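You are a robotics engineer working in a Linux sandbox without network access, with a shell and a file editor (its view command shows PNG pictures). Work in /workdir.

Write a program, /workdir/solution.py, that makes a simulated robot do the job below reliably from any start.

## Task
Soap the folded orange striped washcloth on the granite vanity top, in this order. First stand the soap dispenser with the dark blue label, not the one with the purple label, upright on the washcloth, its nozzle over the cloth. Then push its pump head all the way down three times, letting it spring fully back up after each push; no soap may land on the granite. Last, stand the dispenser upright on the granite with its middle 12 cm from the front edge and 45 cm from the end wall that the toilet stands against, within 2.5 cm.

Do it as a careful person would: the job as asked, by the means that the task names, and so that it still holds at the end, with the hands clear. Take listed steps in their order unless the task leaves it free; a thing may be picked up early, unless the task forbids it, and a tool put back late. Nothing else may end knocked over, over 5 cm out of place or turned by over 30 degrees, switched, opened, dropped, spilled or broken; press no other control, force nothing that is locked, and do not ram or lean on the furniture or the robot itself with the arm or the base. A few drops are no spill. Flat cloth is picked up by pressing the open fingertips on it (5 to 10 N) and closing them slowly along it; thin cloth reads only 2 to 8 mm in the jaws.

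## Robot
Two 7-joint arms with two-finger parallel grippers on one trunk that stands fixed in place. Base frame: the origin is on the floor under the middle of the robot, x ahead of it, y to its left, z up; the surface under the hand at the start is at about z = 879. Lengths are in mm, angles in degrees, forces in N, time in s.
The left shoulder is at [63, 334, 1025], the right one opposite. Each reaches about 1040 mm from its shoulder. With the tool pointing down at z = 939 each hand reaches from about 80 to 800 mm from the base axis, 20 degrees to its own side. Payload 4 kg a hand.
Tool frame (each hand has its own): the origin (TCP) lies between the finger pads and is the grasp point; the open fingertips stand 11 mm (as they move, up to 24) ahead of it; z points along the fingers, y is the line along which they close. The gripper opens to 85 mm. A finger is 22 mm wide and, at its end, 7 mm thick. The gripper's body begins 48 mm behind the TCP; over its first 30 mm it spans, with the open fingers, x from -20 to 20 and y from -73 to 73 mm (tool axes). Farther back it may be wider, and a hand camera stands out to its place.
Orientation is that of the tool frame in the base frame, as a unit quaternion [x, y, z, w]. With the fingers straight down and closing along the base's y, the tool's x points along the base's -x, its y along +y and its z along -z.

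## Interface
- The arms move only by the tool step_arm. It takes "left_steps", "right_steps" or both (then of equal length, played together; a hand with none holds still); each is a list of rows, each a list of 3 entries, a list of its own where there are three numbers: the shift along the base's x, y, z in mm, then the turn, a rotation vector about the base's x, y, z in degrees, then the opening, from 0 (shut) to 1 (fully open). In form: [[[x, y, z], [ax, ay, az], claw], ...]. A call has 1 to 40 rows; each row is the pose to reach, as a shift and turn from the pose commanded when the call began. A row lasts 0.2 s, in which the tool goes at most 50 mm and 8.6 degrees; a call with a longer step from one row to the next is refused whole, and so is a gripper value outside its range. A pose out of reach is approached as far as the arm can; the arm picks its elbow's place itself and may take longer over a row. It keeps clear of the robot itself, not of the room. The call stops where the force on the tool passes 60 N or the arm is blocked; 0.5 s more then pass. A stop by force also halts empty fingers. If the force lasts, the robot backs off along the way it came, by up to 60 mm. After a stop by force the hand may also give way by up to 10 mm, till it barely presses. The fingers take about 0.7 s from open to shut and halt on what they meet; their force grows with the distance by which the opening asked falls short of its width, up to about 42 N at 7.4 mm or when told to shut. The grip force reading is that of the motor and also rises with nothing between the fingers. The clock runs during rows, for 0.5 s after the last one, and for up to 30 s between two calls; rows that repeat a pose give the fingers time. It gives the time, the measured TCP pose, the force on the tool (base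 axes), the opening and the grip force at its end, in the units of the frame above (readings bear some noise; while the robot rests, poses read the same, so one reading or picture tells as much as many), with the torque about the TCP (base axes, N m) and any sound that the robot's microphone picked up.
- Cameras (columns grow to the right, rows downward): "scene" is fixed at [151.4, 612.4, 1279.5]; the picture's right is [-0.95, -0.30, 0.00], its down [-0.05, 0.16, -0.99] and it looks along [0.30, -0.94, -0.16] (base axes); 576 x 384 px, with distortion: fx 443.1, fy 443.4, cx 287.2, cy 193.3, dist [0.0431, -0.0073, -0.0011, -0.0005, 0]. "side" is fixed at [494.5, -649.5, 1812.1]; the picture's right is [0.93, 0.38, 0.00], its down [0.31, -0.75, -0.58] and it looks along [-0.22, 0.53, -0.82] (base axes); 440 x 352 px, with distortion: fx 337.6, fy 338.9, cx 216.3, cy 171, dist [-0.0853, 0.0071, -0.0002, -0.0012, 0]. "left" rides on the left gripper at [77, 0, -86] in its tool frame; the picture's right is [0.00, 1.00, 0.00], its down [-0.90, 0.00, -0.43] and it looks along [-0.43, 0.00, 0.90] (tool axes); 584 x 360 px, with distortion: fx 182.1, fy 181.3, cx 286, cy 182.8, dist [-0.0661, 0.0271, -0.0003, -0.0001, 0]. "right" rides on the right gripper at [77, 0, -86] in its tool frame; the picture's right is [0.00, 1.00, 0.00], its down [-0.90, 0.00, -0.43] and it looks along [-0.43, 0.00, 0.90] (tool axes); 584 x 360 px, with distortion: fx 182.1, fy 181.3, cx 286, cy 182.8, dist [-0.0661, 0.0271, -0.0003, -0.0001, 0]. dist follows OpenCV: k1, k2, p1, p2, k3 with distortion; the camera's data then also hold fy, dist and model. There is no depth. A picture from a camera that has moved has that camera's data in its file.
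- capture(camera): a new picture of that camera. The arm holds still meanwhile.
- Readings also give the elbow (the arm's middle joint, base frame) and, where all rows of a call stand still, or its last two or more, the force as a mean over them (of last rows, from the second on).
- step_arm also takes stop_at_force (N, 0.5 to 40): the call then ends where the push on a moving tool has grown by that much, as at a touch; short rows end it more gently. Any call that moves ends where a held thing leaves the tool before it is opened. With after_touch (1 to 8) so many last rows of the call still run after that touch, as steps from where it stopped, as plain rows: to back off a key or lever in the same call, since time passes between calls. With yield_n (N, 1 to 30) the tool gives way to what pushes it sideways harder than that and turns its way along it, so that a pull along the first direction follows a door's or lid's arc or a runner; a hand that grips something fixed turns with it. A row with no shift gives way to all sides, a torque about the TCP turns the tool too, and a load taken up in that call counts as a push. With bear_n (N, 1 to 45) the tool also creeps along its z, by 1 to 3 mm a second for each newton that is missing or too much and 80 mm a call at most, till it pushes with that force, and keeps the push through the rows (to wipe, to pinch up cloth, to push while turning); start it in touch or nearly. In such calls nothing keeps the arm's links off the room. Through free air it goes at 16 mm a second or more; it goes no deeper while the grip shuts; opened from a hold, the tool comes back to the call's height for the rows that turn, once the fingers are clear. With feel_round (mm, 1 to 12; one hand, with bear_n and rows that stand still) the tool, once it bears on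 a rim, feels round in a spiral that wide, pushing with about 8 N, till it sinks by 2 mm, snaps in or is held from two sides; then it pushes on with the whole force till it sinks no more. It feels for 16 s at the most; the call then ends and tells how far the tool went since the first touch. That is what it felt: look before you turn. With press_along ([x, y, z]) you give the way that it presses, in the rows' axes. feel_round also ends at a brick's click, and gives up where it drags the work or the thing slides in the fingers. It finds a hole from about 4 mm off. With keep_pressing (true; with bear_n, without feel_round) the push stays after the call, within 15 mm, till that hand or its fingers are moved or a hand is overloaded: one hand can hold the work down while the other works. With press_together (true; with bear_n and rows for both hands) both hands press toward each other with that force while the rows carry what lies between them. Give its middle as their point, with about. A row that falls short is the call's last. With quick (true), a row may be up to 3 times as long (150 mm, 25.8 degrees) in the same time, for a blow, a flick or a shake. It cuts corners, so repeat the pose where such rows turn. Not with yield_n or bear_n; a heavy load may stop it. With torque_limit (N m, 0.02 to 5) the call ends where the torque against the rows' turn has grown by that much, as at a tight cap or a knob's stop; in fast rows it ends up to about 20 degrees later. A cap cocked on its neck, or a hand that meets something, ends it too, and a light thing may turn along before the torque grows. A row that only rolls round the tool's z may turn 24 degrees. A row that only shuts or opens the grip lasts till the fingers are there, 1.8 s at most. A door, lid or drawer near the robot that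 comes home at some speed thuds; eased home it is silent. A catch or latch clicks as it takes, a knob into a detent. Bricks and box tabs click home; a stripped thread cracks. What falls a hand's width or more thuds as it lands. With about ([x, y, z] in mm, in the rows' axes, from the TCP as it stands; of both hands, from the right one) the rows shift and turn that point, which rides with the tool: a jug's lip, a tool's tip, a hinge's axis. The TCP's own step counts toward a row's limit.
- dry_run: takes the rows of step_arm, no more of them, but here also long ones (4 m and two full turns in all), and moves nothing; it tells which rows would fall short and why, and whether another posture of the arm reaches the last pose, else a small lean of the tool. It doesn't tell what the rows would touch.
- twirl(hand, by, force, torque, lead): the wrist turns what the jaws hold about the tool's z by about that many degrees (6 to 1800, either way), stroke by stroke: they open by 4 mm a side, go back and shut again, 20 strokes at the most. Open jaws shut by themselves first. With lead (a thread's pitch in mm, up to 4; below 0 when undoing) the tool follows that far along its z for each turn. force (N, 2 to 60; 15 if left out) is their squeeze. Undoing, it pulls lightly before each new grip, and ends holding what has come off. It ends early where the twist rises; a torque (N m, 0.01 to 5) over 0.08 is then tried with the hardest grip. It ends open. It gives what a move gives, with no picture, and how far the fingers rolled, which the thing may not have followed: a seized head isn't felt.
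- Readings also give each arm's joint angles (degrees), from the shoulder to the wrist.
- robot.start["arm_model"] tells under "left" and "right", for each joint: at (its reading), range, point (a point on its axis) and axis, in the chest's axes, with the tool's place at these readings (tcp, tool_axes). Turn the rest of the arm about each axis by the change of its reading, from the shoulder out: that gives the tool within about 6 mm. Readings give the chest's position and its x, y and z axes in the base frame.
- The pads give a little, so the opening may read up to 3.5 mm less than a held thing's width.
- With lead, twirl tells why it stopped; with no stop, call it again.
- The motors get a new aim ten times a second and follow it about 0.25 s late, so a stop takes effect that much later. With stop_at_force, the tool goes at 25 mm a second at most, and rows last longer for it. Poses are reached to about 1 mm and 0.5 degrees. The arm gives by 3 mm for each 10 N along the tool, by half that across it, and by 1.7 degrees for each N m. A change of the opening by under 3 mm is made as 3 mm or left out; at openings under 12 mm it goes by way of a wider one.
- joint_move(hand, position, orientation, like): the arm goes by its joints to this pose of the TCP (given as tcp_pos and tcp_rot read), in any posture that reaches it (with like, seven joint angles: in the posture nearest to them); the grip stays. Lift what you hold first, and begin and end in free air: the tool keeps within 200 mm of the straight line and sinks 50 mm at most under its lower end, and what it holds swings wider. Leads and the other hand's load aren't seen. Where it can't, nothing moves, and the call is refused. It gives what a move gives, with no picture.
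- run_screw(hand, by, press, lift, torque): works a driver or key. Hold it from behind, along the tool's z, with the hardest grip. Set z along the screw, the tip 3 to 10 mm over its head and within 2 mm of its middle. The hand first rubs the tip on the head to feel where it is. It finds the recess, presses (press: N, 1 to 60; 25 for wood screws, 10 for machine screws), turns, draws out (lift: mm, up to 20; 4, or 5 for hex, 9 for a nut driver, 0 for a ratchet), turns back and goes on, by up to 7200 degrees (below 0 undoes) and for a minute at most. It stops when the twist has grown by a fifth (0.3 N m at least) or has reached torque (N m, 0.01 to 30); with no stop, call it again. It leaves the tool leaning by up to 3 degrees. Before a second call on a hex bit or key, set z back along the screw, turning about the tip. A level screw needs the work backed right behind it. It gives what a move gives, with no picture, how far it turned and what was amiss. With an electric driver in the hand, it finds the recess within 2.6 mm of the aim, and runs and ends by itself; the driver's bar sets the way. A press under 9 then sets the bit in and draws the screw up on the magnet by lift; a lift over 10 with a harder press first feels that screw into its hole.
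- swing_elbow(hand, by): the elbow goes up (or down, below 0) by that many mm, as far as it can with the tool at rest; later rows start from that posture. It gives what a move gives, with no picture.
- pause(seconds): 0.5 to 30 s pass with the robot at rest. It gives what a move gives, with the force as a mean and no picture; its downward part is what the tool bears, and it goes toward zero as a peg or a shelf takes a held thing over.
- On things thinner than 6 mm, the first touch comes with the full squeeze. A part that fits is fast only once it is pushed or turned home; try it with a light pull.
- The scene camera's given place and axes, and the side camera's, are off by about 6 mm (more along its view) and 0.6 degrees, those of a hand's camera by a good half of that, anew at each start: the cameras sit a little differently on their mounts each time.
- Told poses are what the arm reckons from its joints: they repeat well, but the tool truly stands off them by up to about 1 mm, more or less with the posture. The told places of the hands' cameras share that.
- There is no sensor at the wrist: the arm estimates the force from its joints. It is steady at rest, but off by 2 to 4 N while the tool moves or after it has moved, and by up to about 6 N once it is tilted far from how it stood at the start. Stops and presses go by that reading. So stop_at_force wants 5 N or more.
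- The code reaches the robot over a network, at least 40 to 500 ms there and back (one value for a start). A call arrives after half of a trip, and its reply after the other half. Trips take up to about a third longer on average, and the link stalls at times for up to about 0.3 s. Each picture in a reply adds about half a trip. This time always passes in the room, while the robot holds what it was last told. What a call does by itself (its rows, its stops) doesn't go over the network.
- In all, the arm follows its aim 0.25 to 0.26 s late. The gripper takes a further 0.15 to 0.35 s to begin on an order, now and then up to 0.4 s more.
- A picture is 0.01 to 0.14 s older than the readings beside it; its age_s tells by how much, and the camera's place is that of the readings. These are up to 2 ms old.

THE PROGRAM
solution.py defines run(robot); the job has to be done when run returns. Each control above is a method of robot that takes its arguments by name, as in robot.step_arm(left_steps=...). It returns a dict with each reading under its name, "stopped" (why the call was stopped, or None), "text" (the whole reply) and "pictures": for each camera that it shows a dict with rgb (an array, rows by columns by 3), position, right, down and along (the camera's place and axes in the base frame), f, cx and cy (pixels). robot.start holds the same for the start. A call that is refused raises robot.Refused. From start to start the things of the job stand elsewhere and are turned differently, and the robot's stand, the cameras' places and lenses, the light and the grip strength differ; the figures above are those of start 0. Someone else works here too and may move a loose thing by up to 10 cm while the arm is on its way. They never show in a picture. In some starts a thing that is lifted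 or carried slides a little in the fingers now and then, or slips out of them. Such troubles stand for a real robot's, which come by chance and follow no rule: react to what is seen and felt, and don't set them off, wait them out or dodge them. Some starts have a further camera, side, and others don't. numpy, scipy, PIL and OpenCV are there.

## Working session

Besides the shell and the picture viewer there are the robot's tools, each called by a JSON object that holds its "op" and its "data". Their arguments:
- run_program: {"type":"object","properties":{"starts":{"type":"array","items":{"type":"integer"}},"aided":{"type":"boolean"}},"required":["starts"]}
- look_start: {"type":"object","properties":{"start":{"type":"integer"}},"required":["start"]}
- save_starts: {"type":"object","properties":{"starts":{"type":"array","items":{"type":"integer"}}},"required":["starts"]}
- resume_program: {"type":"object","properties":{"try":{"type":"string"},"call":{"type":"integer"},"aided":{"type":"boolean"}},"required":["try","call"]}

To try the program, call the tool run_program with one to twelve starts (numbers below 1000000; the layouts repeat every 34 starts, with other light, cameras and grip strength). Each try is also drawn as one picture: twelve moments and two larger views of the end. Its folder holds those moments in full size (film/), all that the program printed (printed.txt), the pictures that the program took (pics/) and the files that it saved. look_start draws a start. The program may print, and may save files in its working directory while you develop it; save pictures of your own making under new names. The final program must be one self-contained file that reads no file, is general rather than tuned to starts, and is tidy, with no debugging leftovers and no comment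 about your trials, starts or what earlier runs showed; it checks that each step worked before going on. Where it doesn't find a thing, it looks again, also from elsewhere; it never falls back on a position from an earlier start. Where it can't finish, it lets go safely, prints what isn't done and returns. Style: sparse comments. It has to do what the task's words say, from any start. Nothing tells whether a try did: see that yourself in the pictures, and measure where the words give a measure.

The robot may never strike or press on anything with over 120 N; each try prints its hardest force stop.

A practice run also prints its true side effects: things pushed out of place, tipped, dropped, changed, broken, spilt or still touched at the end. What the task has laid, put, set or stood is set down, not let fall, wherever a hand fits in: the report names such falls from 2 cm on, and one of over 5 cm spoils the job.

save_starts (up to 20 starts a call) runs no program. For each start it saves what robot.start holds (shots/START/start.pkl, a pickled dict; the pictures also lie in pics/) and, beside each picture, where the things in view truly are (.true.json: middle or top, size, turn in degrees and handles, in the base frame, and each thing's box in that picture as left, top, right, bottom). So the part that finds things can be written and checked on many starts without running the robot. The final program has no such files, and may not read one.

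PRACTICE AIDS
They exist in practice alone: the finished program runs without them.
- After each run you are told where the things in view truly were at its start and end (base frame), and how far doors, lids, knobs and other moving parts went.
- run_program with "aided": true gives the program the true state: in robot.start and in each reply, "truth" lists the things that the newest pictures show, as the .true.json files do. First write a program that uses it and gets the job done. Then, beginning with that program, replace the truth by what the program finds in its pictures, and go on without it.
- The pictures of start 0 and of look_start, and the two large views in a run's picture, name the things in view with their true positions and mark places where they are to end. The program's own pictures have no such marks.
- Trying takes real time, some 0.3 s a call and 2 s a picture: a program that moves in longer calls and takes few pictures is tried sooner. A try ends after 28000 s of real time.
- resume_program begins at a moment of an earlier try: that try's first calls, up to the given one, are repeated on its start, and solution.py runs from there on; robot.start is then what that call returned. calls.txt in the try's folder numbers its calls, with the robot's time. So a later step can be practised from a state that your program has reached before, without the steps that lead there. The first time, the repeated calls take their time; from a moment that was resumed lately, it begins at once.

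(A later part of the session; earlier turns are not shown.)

View /workdir/pics/m_scene.png

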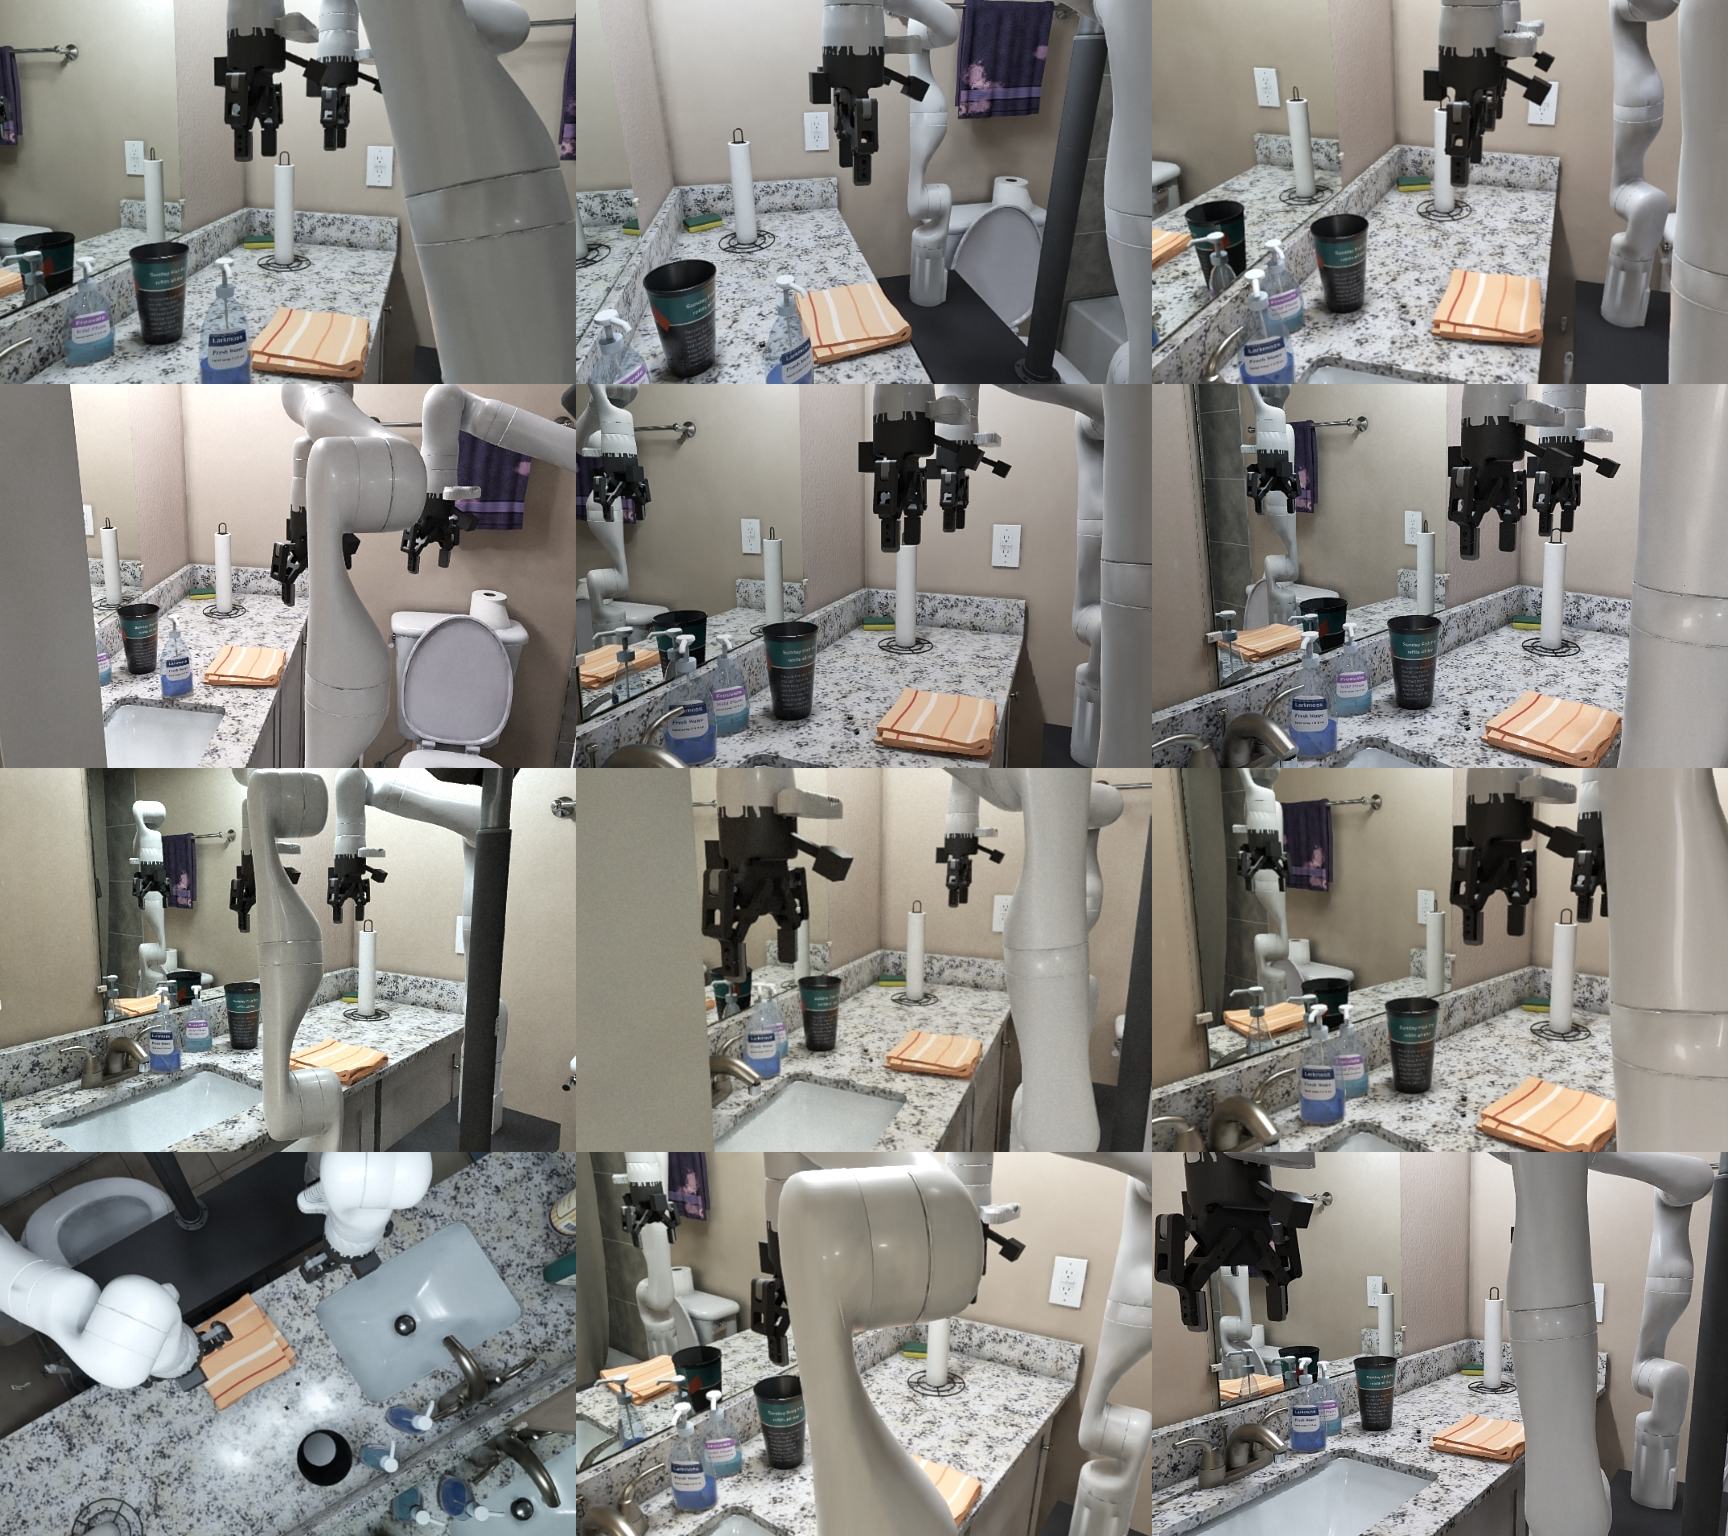

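View /workdir/pics/m_side.png

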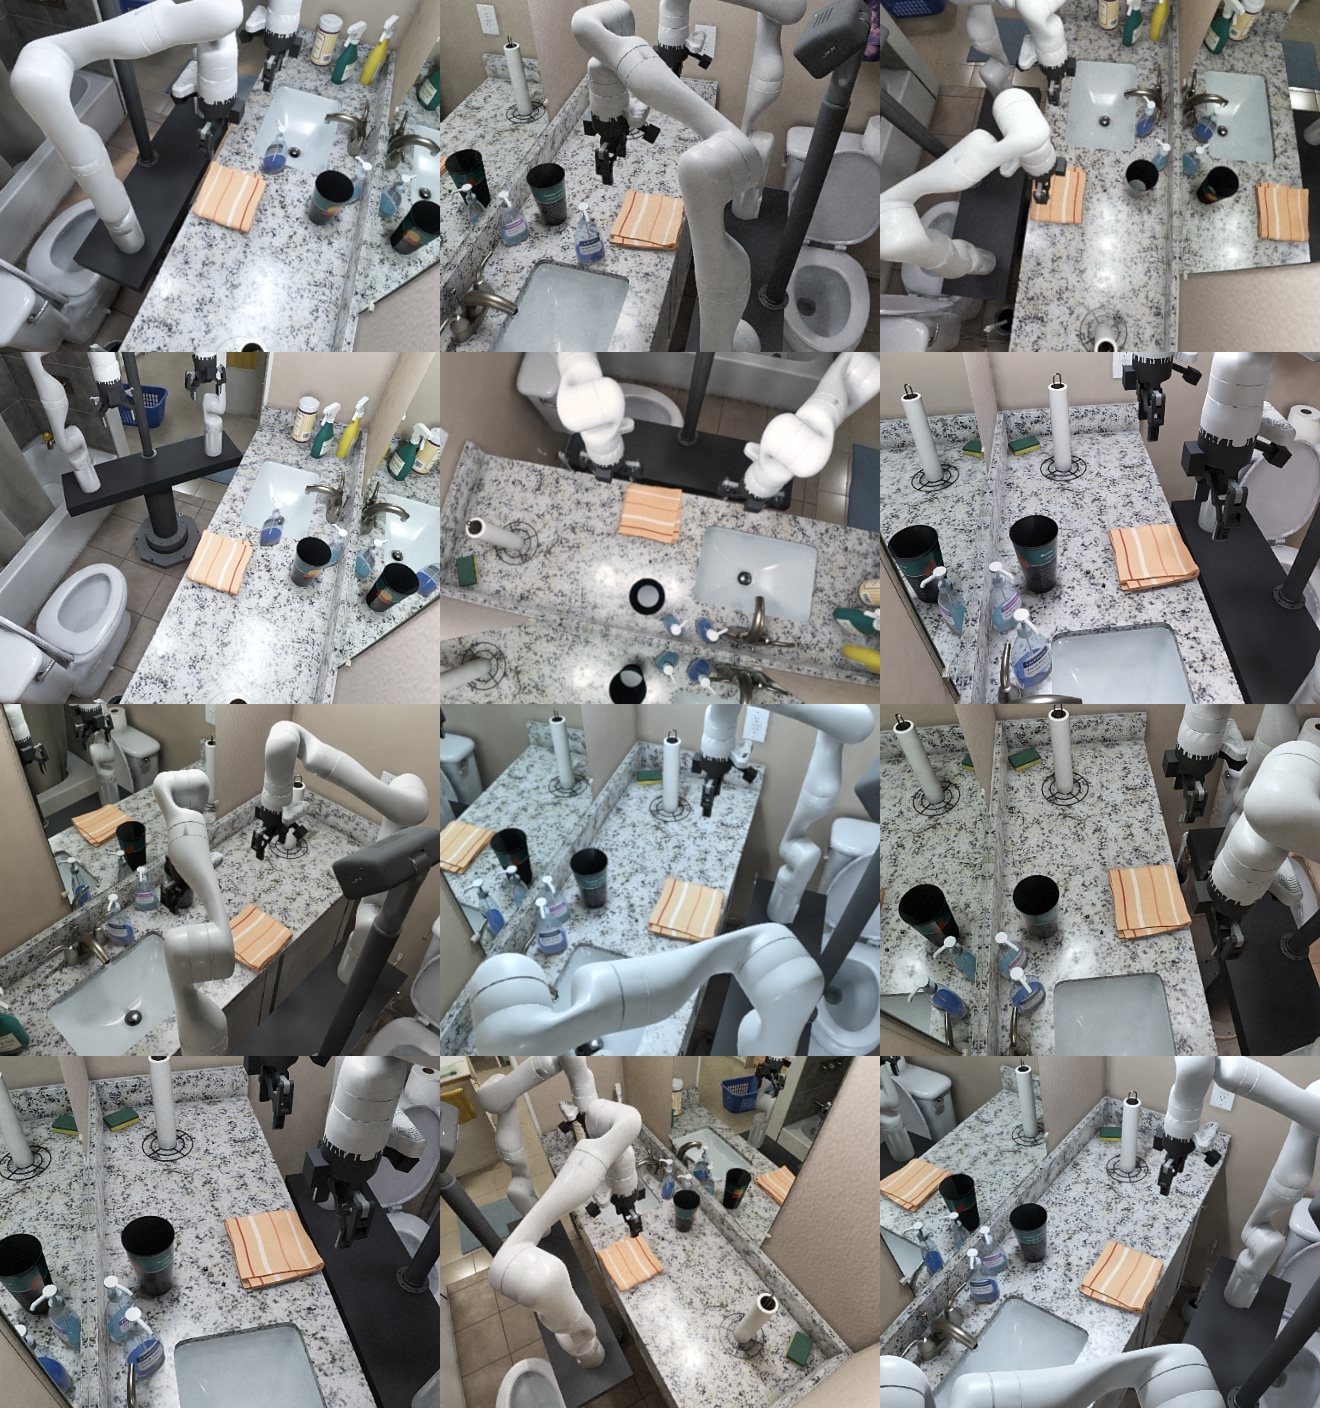

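View /workdir/pics/m_left.png

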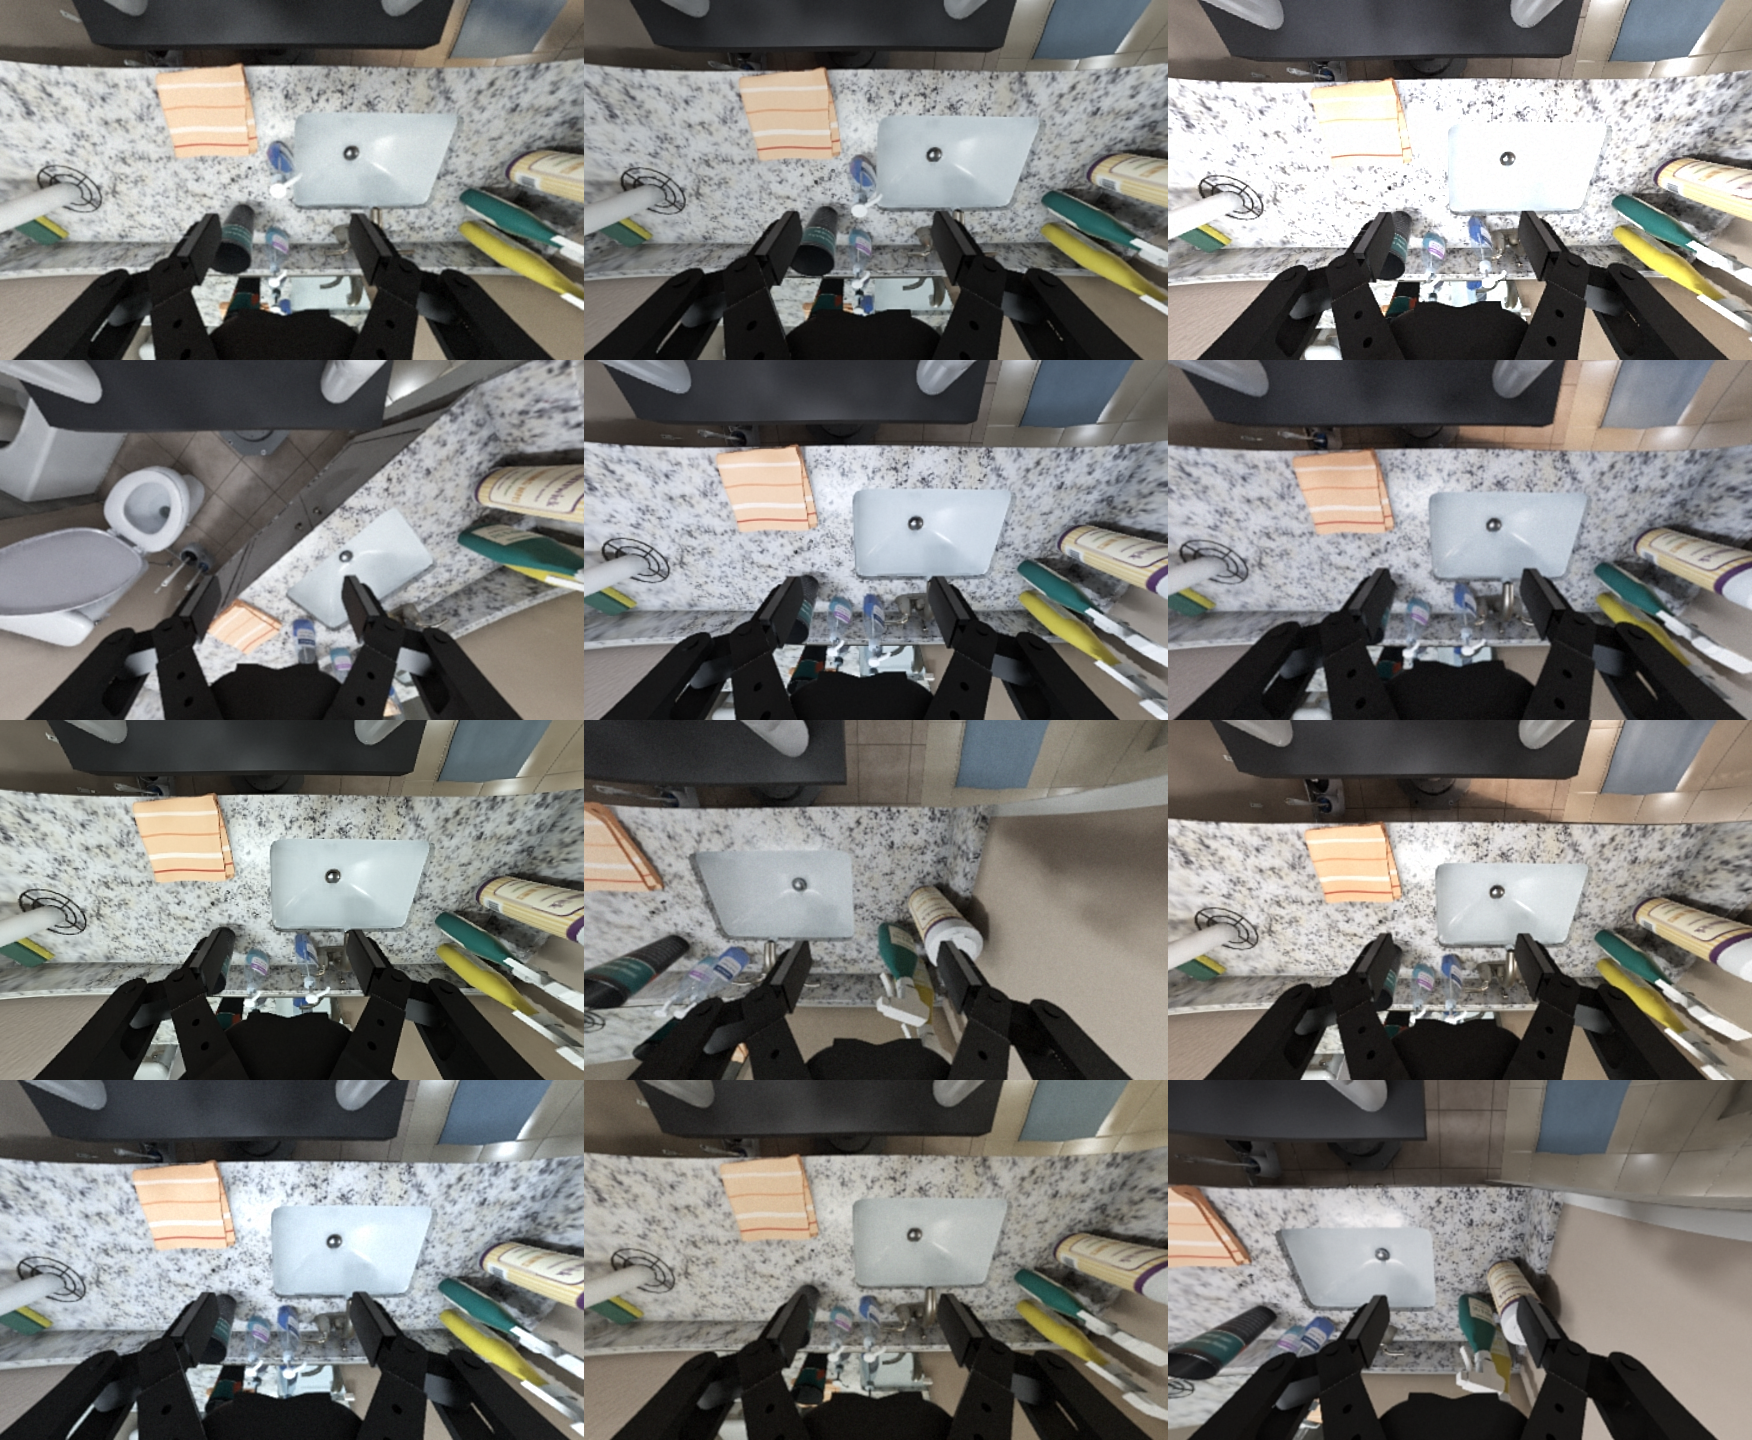

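View /workdir/pics/m_right.png

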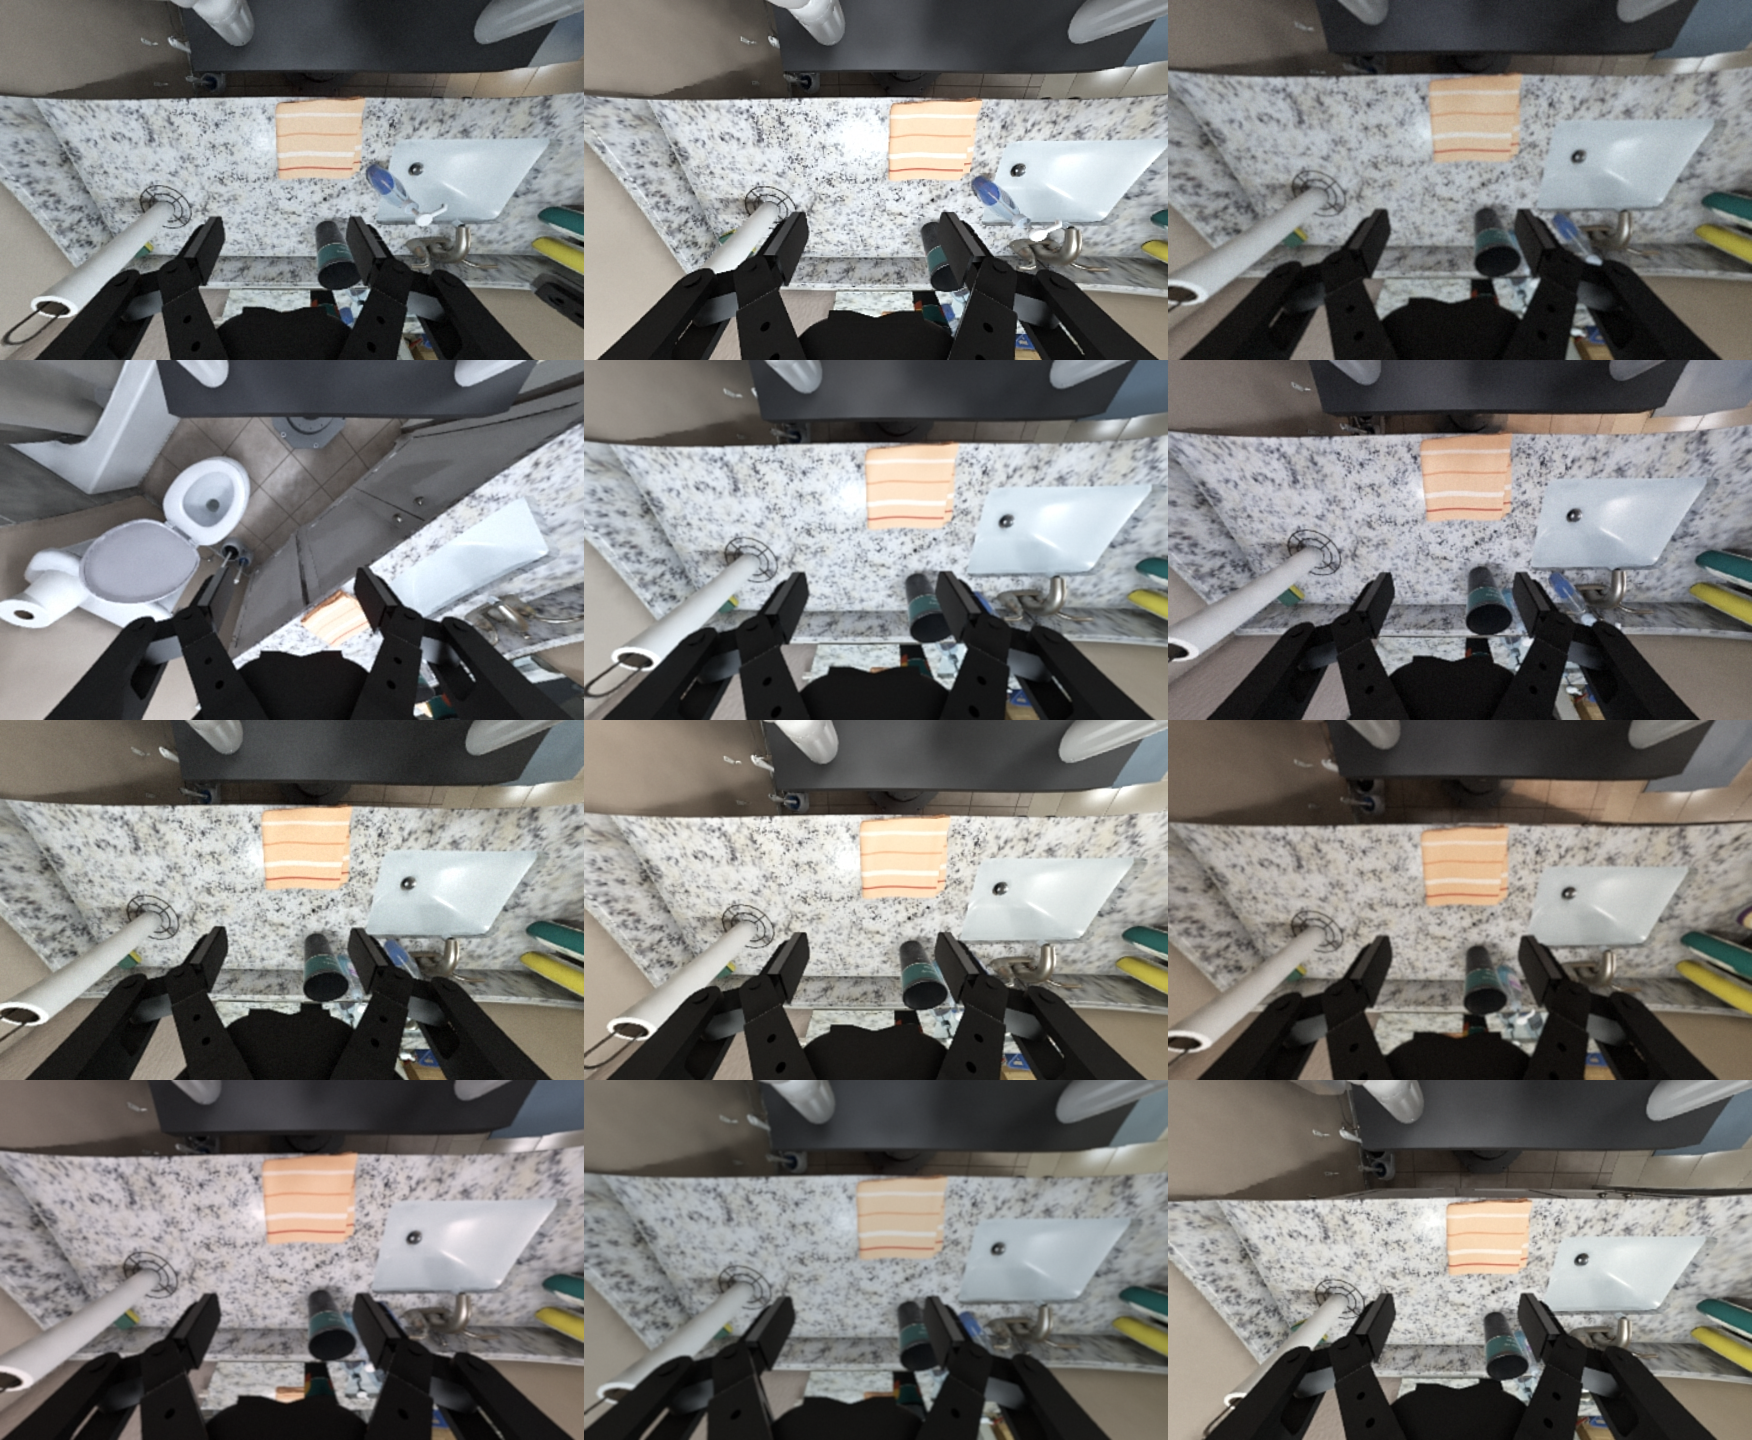

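```bash
cd /workdir; mkdir -p dev; cat > dev/base.py <<'E'
import numpy as np, cv2, time, pickle
from scipy.spatial.transform import Rotation as Rot
def tool(az, tilt):
    a,t=np.radians(az),np.radians(tilt)
    z=np.array([np.cos(a)*np.sin(t),np.sin(a)*np.sin(t),-np.cos(t)])
    y=np.array([-np.sin(a),np.cos(a),0])
    return np.column_stack([np.cross(y,z),y,z])
class Bot:
    def __init__(s,robot):
        s.r=robot; s.last=robot.start; s.claw={'left':1.0,'right':1.0}
    def pose(s,h):
        return np.array(s.last[h+'_tcp_pos'],float),Rot.from_quat(s.last[h+'_tcp_rot']).as_matrix()
    def rows(s,h,p,R=None,v=40,w=7,claw=None):
        p0,R0=s.pose(h)
        d=np.array(p,float)-p0
        rv=np.zeros(3) if R is None else np.degrees(Rot.from_matrix(R@R0.T).as_rotvec())
        n=int(max(1,np.ceil(np.linalg.norm(d)/v),np.ceil(np.linalg.norm(rv)/w)))
        if claw is not None: s.claw[h]=claw
        return [[list(d*i/n),list(rv*i/n),s.claw[h]] for i in range(1,n+1)]
    def go(s,h,p,R=None,v=40,w=7,claw=None,**k):
        rows=s.rows(h,p,R,v,w,claw)
        s.last=s.r.step_arm(**{h+'_steps':rows},**k)
        s.show(h,'go')
        return s.last
    def grip(s,h,c):
        s.claw[h]=c
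        s.last=s.r.step_arm(**{h+'_steps':[[[0,0,0],[0,0,0],c]]})
        s.show(h,'grip')
    def show(s,h,tag):
        l=s.last
        print(tag,h,l['time_s'],l[h+'_tcp_pos'],'F',l[h+'_force'],'T',l[h+'_wrist_torque'],'o',l[h+'_opening'],l[h+'_grip_force'],'q',l[h+'_joint angles'],l['stopped'],list(l.get('pictures',{})))
    def thing(s,n,rep=None):
        t=(rep or s.last).get('truth')
        if isinstance(t,dict): t=t.get('things',t)
        for x in t or []:
            if x['name']==n: return x
E
cat > dev/e1.py <<'E'
def run(robot):
    import os
    print(os.getcwd(), os.listdir('.'), os.path.exists('/workdir/dev'))
    b=Bot(robot)
    print(robot.start['truth'])
    B=np.array(b.thing('blue soap bottle')['centre'])
    b.go('right',[300,-380,1300])
    print(b.last['text']); print(b.last.keys())
    pics=[]
    def shot(h):
        t=time.time(); r=robot.capture(camera=h); print('cap',time.time()-t,list(r['pictures']),list(r.keys())); pics.append(r['pictures'][h])
    for az,tilt,d,z in [(0,0,0,1200),(0,0,0,1120),(0,30,60,1110),(0,50,90,1080),(-30,50,90,1080),(-55,50,90,1080),(-55,70,80,1050),(-55,70,40,1030)]:
        a=np.radians(az)
        p=[B[0]-d*np.cos(a),B[1]-d*np.sin(a),z]
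        print(robot.dry_run(left_steps=b.rows('left',p,tool(az,tilt)))['text'])
        b.go('left',p,tool(az,tilt))
        shot('left')
    shot('scene');shot('side')
    pickle.dump(pics,open('pics.pkl','wb'))
E
cat dev/base.py dev/e1.py > solution.py
```

```text
(no output)
```

{"op": "run_program", "data": {"starts": [9], "aided": true}}

```text
start 9: the program ran to its end; ended at 26 s after 27 calls; force stops 0; side effects: none; picture: runs/003_start9/film.png
truly, at the start (base frame, mm): blue soap bottle middle [652.0, 165.0, 961.0], turned -145.0 degrees; orange washcloth middle [335.0, -73.0, 890.0], its own corners [[425.0, 29.0, 882.0], [409.0, 32.0, 887.0], [409.0, 35.0, 893.0], [426.0, 13.0, 897.0]], 27% lying open; blue soap pump middle [648.0, 171.0, 1072.0], slid to -0.0 (shut 0.0, open 13.0); vanity top top [390.0, -330.0, 879.0], turned 180.0 degrees; tall plastic cup middle [615.0, -26.0, 963.0], turned -125.0 degrees; lilac soap pump middle [684.0, 79.0, 1044.0], slid to -0.0 (shut 0.0, open 13.0)
truly, at the end (base frame, mm): blue soap bottle middle [652.0, 165.0, 961.0], turned -145.0 degrees; orange washcloth middle [335.0, -73.0, 890.0], its own corners [[425.0, 29.0, 882.0], [409.0, 32.0, 887.0], [409.0, 35.0, 893.0], [426.0, 13.0, 897.0]], 27% lying open; blue soap pump middle [648.0, 171.0, 1072.0], slid to -0.0 (shut 0.0, open 13.0); vanity top top [390.0, -330.0, 879.0], turned 180.0 degrees; cold faucet handle middle [677.0, 262.0, 944.0], turned to 0.0 degrees (shut 0.0, open 75.0); lilac soap pump middle [684.0, 79.0, 1044.0], slid to -0.0 (shut 0.0, open 13.0); sink drain lift rod middle [709.0, 326.0, 951.0], slid to -0.0 (shut 0.0, open 24.0); hot faucet handle middle [678.0, 390.0, 944.0], turned to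 0.0 degrees (shut 0.0, open 75.0); lilac soap bottle middle [690.0, 74.0, 947.0], turned -130.0 degrees; tall plastic cup middle [615.0, -26.0, 963.0], turned -125.0 degrees; mini hair clip jaw middle [500.0, -40.0, 884.0], turned to -0.0 degrees (shut 0.0, open 55.0); pop-up stopper middle [477.0, 330.0, 725.0], slid to 0.0 (shut 0.0, open 12.0); bathroom spray trigger middle [544.0, 618.0, 1087.0], turned to -0.0 degrees (shut 0.0, open 22.0); paper towel roll middle [534.0, -514.0, 1023.0], turned 180.0 degrees; bathroom spray middle [563.0, 650.0, 1009.0], turned -30.0 degrees; glass spray trigger middle [662.0, 664.0, 1115.0], turned to -0.0 degrees (shut 0.0, open 22.0)
truly, parts that move: blue soap pump slides from 0 (shut) to 13 (open) mm: -0 at the start, -0 to -0 on the way, -0 at the end; lilac soap pump slides from 0 (shut) to 13 (open) mm: -0 at the start, -0 to -0 on the way, -0 at the end; cold faucet handle turns from 0 (shut) to 75 (open) degrees: 0 at the start, 0 to 0 on the way, 0 at the end; sink drain lift rod slides from 0 (shut) to 24 (open) mm: -0 at the start, -0 to -0 on the way, -0 at the end; hot faucet handle turns from 0 (shut) to 75 (open) degrees: 0 at the start, 0 to 0 on the way, 0 at the end; mini hair clip jaw turns from 0 (shut) to 55 (open) degrees: -0 at the start, -0 to -0 on the way, -0 at the end; pop-up stopper slides from 0 (shut) to 12 (open) mm: 0 at the start, 0 to 0 on the way, 0 at the end; bathroom spray trigger turns from 0 (shut) to 22 (open) degrees: -0 at the start, -0 to -0 on the way, -0 at the end
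ere; it does with the tool turned by [0.0, -30.0, 0.0] degrees about the base axes)
go left 4.5 [544.7, 163.0, 1212.6] F [0.2, -0.5, 1.5] T [0.07, 0.18, 0.09] o 85.3 0.1 q [17.7, 33.8, -3.7, 28.3, 2.2, 117.6, 160.4] None []
cap 0.7828867435455322 ['left'] ['stopped', 'text', 'taken', 'truth', 'pictures']
every row is in reach
go left 7.2 [650.7, 165.3, 1118.4] F [0.1, -1.3, 0.9] T [0.14, 0.19, 0.28] o 85.3 0.0 q [15.2, 52.1, -3.1, 10.6, 2.9, 116.9, 163.8] None []
cap 0.682668924331665 ['left'] ['stopped', 'text', 'taken', 'truth', 'pictures']
every row is in reach
go left 10.2 [593.6, 163.9, 1112.2] F [-0.4, -0.8, 0.3] T [0.06, 0.24, 0.02] o 85.3 0.0 q [17.6, 14.6, -8.0, 85.2, 17.8, 53.9, 148.2] None []
cap 0.974268913269043 ['left'] ['stopped', 'text', 'taken', 'truth', 'pictures']
every row is in reach
go left 12.8 [561.3, 165.2, 1079.8] F [1.7, -1.4, -0.3] T [0.15, 0.6, 0.12] o 85.3 0.0 q [37.1, 5.9, 5.9, 115.4, 60.6, 26.5, 100.1] None []
cap 0.7223665714263916 ['left'] ['stopped', 'text', 'taken', 'truth', 'pictures']
every row is in reach
go left 17.7 [574.4, 210.3, 1080.4] F [1.7, -1.3, -0.5] T [0.02, 0.44, 0.02] o 85.3 0.0 q [-61.1, 40.0, -97.1, 114.2, 70.8, 31.1, 141.1] None []
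cap 0.8537318706512451 ['left'] ['stopped', 'text', 'taken', 'truth', 'pictures']
every row is in reach
go left 20.6 [600.2, 238.9, 1079.4] F [1.1, -0.4, 0.4] T [-0.04, 0.39, -0.15] o 85.3 0.0 q [-42.5, 86.7, -135.8, 97.3, 83.1, 84.8, 175.2] None []
cap 0.7119917869567871 ['left'] ['stopped', 'text', 'taken', 'truth', 'pictures']
left hand would fall short: row 2, 3 (row 2: joint 7 at its end (1 is at the shoulder); short by 5.0 mm and 4.0 degrees; another posture of the arm reaches the last pose)
go left 22.8 [602.8, 235.0, 1064.7] F [1.5, 0.2, -0.8] T [-0.31, 0.44, -0.02] o 85.3 0.0 q [-37.0, 100.9, -148.6, 105.0, 94.5, 89.9, 175.2] None []
cap 0.9585525989532471 ['left'] ['stopped', 'text', 'taken', 'truth', 'pictures']
left hand would fall short: row 1, 2 (row 1: joint 7 at its end (1 is at the shoulder); short by 21.0 mm and 4.0 degrees; another posture of the arm reaches the last pose)
go left 24.8 [605.8, 230.6, 1059.8] F [0.9, 0.2, 0.6] T [0.0, 0.33, -0.02] o 85.3 0.2 q [-40.6, 99.8, -142.6, 105.6, 92.6, 82.8, 175.3] None []
cap 0.7872049808502197 ['left'] ['stopped', 'text', 'taken', 'truth', 'pictures']
cap 0.9177901744842529 ['scene'] ['stopped', 'text', 'taken', 'truth', 'pictures']
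cap 0.805675745010376 ['side'] ['stopped', 'text', 'taken', 'truth', 'pictures']
```

```bash
cd /workdir; ls -R runs/003_start9; head -c 6000 runs/003_start9/printed.txt; cat runs/003_start9/calls.txt | head
```

```text
runs/003_start9:
calls.txt
film
film.png
pics
pics.pkl
printed.txt
solution.py

runs/003_start9/film:
00_0s.png
01_5s.png
02_5s.png
03_10s.png
04_10s.png
05_18s.png
06_18s.png
07_23s.png
08_23s.png
09_26s.png
10_26s.png
11_26s.png

runs/003_start9/pics:
000_left.json
000_left.png
000_right.json
000_right.png
000_scene.json
000_scene.png
000_side.json
000_side.png
004_left.json
004_left.png
008_left.json
008_left.png
011_left.json
011_left.png
015_left.json
015_left.png
019_left.json
019_left.png
022_left.json
022_left.png
026_left.json
026_left.png
029_left.json
029_left.png
030_scene.json
030_scene.png
031_side.json
031_side.png
/workdir/runs/003_start9 ['.link', 'solution.py', 'printed.txt', 'pics'] True
[{'name': 'blue soap bottle', 'centre': [652.0, 165.0, 961.0], 'size': [80.0, 51.0, 164.0], 'yaw': -145.0, 'tilt': 0, 'foot_top_z': [879.0, 1043.0]}, {'name': 'orange washcloth', 'centre': [335.0, -73.0, 890.0], 'corners': [[249.0, -167.0, 882.0], [429.0, -168.0, 897.0], [425.0, 29.0, 882.0], [242.0, 16.0, 900.0]], 'top_z': 913.0, 'own_corners': [[425.0, 29.0, 882.0], [409.0, 32.0, 887.0], [409.0, 35.0, 893.0], [426.0, 13.0, 897.0]], 'lies_open': 0.27}, {'name': 'blue soap pump', 'centre': [648.0, 171.0, 1072.0], 'handles': [[652.0, 165.0, 1080.0]], 'moves': 'slides', 'axis': [0.0, 0.0, -1.0], 'now': -0.0, 'shut_open': [0.0, 13.0]}, {'name': 'vanity top', 'top': [390.0, -330.0, 879.0], 'size': [260.0, 240.0], 'yaw': 180.0}, {'name': 'tall plastic cup', 'centre': [615.0, -26.0, 963.0], 'size': [106.0, 103.0, 168.0], 'yaw': -125.0, 'tilt': 0, 'foot_top_z':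 [879.0, 1047.0]}, {'name': 'lilac soap pump', 'centre': [684.0, 79.0, 1044.0], 'handles': [[690.0, 74.0, 1052.0]], 'moves': 'slides', 'axis': [0.0, 0.0, -1.0], 'now': -0.0, 'shut_open': [0.0, 13.0]}]
go right 2.0 [315.5, -308.5, 1281.2] F [-1.5, -0.2, 0.7] T [0.06, -0.46, 0.1] o 85.3 0.1 q [13.9, -3.3, 8.4, 65.6, 0.5, 117.6, 174.7] None []
time_s: 2.0
left_tcp_pos: [341.7, 157.5, 1239.9]
left_tcp_rot: [0.001, 1.0, 0.0, 0.0]
left_force: [1.8, 1.3, 0.3]
left_wrist_torque: [-0.19, 0.39, 0.05]
left_opening: 85.3
left_grip_force: 0.1
left_joint angles: [22.6, 5.0, -10.1, 65.5, 1.0, 109.6, 147.8]
left_elbow: [95.0, 321.1, 1443.9]
right_tcp_pos: [315.5, -308.5, 1281.2]
right_tcp_rot: [0.001, 1.0, 0.001, 0.0]
right_force: [-1.5, -0.2, 0.7]
right_wrist_torque: [0.06, -0.46, 0.1]
right_opening: 85.3
right_grip_force: 0.1
right_joint angles: [13.9, -3.3, 8.4, 65.6, 0.5, 117.6, 174.7]
right_elbow: [39.0, -341.0, 1444.9]
right hand out of reach, approached as far as the arm can: row 6 (row 6: joint 6, 7 at its end (1 is at the shoulder); short by 37.0 mm and 0.0 degrees)
right joints allow a turn about the tool's z of: [350.0, 0.0]
chest position: [-0.1, 0.0, 1024.7]
chest axes: [[1.0, -0.0001, 0.0], [0.0001, 1.0, 0.0], [0.0, 0.0, 1.0]]
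dict_keys(['stopped', 'text', 'time_s', 'left_tcp_pos', 'left_tcp_rot', 'left_force', 'left_wrist_torque', 'left_opening', 'left_grip_force', 'left_joint angles', 'left_elbow', 'right_tcp_pos', 'right_tcp_rot', 'right_force', 'right_wrist_torque', 'right_opening', 'right_grip_force', 'right_joint angles', 'right_elbow', 'right hand out of reach, approached as far as the arm can', "right joints allow a turn about the tool's z of", 'chest position', 'chest axes', 'truth', 'pictures'])
left hand would fall short: row 6, 7, 8 (row 6: joint 6 at its end (1 is at the shoulder); short by 30.0 mm and 0.0 degrees; no clear posture reaches the last pose from here; it does with the tool turned by [0.0, -30.0, 0.0] degrees about the base axes)
go left 4.5 [544.7, 163.0, 1212.6] F [0.2, -0.5, 1.5] T [0.07, 0.18, 0.09] o 85.3 0.1 q [17.7, 33.8, -3.7, 28.3, 2.2, 117.6, 160.4] None []
cap 0.7828867435455322 ['left'] ['stopped', 'text', 'taken', 'truth', 'pictures']
every row is in reach
go left 7.2 [650.7, 165.3, 1118.4] F [0.1, -1.3, 0.9] T [0.14, 0.19, 0.28] o 85.3 0.0 q [15.2, 52.1, -3.1, 10.6, 2.9, 116.9, 163.8] None []
cap 0.682668924331665 ['left'] ['stopped', 'text', 'taken', 'truth', 'pictures']
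every row is in reach
go left 10.2 [593.6, 163.9, 1112.2] F [-0.4, -0.8, 0.3] T [0.06, 0.24, 0.02] o 85.3 0.0 q [17.6, 14.6, -8.0, 85.2, 17.8, 53.9, 148.2] None []
cap 0.974268913269043 ['left'] ['stopped', 'text', 'taken', 'truth', 'pictures']
every row is in reach
go left 12.8 [561.3, 165.2, 1079.8] F [1.7, -1.4, -0.3] T [0.15, 0.6, 0.12] o 85.3 0.0 q [37.1, 5.9, 5.9, 115.4, 60.6, 26.5, 100.1] None []
cap 0.7223665714263916 ['left'] ['stopped', 'text', 'taken', 'truth', 'pictures']
every row is in reach
go left 17.7 [574.4, 210.3, 1080.4] F [1.7, -1.3, -0.5] T [0.02, 0.44, 0.02] o 85.3 0.0 q [-61.1, 40.0, -97.1, 114.2, 70.8, 31.1, 141.1] None []
cap 0.8537318706512451 ['left'] ['stopped', 'text', 'taken', 'truth', 'pictures']
every row is in reach
go left 20.6 [600.2, 238.9, 1079.4] F [1.1, -0.4, 0.4] T [-0.04, 0.39, -0.15] o 85.3 0.0 q [-42.5, 86.7, -135.8, 97.3, 83.1, 84.8, 175.2] None []
cap 0.7119917869567871 ['left'] ['stopped', 'text', 'taken', 'truth', 'pictures']
left hand would fall short: row 2, 3 (row 2: joint 7 at its end (1 is at the shoulder); short by 5.0 mm and 4.0 degrees; another posture of the arm reaches the last pose)
go left 22.8 [602.8, 235.0, 1064.7] F [1.5, 0.2, -0.8] T [-0.31, 0.44, -0.02] o 85.3 0.0 q [-37.0, 100.9, -148.6, 105.0, 94.5, 89.9, 175.2] None []
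cap 0.9585525989532471 ['left'] ['stopped', 'text', 'taken', 'truth', 'pictures']
left hand would fall short: row 1, 2 (row 1: joint 7 at its end (1 is at the shoulder); short by 21.0 mm and 4.0 degrees; another posture of the arm reaches the last pose)
go left 24.8 [605.8, 230.6, 1059.8] F [0.9, 0.2, 0.6] T [0.0, 0.33, -0.02] o 85.3 0.2 q [-40.6, 99.8, -142.6, 105.6, 92.6, 82.8, 175.3] None []
cap 0.7872049808502197 ['left'] ['stopped', 'text', 'taken', 'truth', 'pictures']
cap 0.9177901744842529 ['scene'] ['stopped', 'text', 'taken', 'truth', 'pictures']
cap 0.805675745010376 ['side'] ['stopped', 'text', 'taken', 'truth', 'pictures']
1 2.0 s step_arm
2 2.3 s dry_run
3 4.5 s step_arm
4 4.8 s capture
5 5.3 s dry_run
6 7.2 s step_arm
7 7.4 s capture
8 7.8 s dry_run
9 10.2 s step_arm
10 10.5 s capture
```

View /workdir/runs/003_start9/film.png

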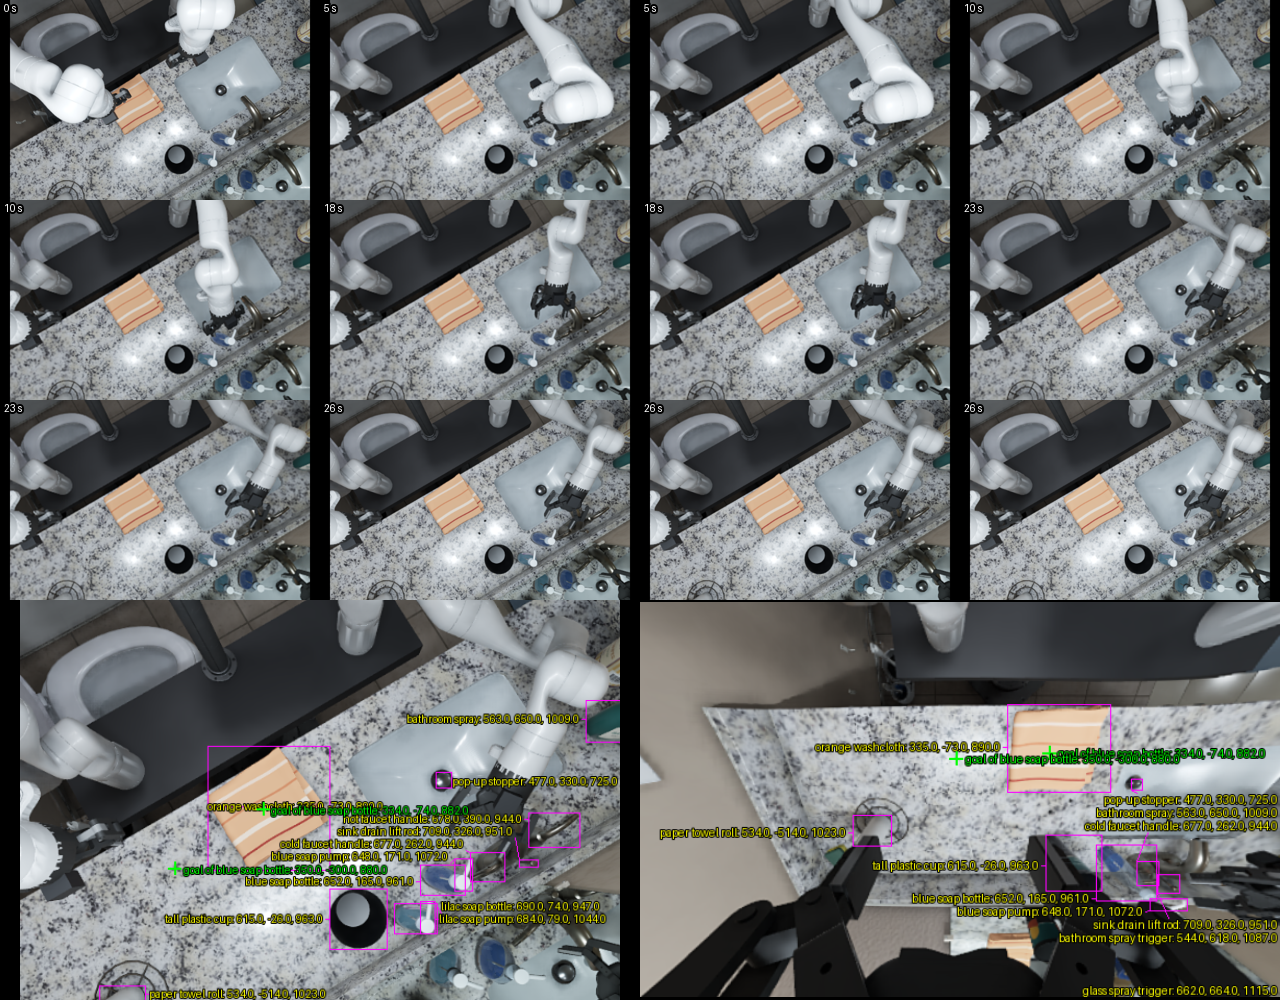

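```bash
cd /workdir; python3 - <<'E'
import cv2,numpy as np,glob
fs=sorted(glob.glob('runs/003_start9/pics/0*_left.png'))[1:]
ims=[cv2.imread(f) for f in fs]
cv2.imwrite('pics/a.png',np.vstack([np.hstack(ims[i:i+2]) for i in (0,2,4,6)]))
cv2.imwrite('pics/b.png',np.hstack([cv2.resize(ims[i][0:300,190:400],None,fx=3,fy=3,interpolation=cv2.INTER_CUBIC) for i in (2,3,4)]))
E
```

```text
(no output)
```

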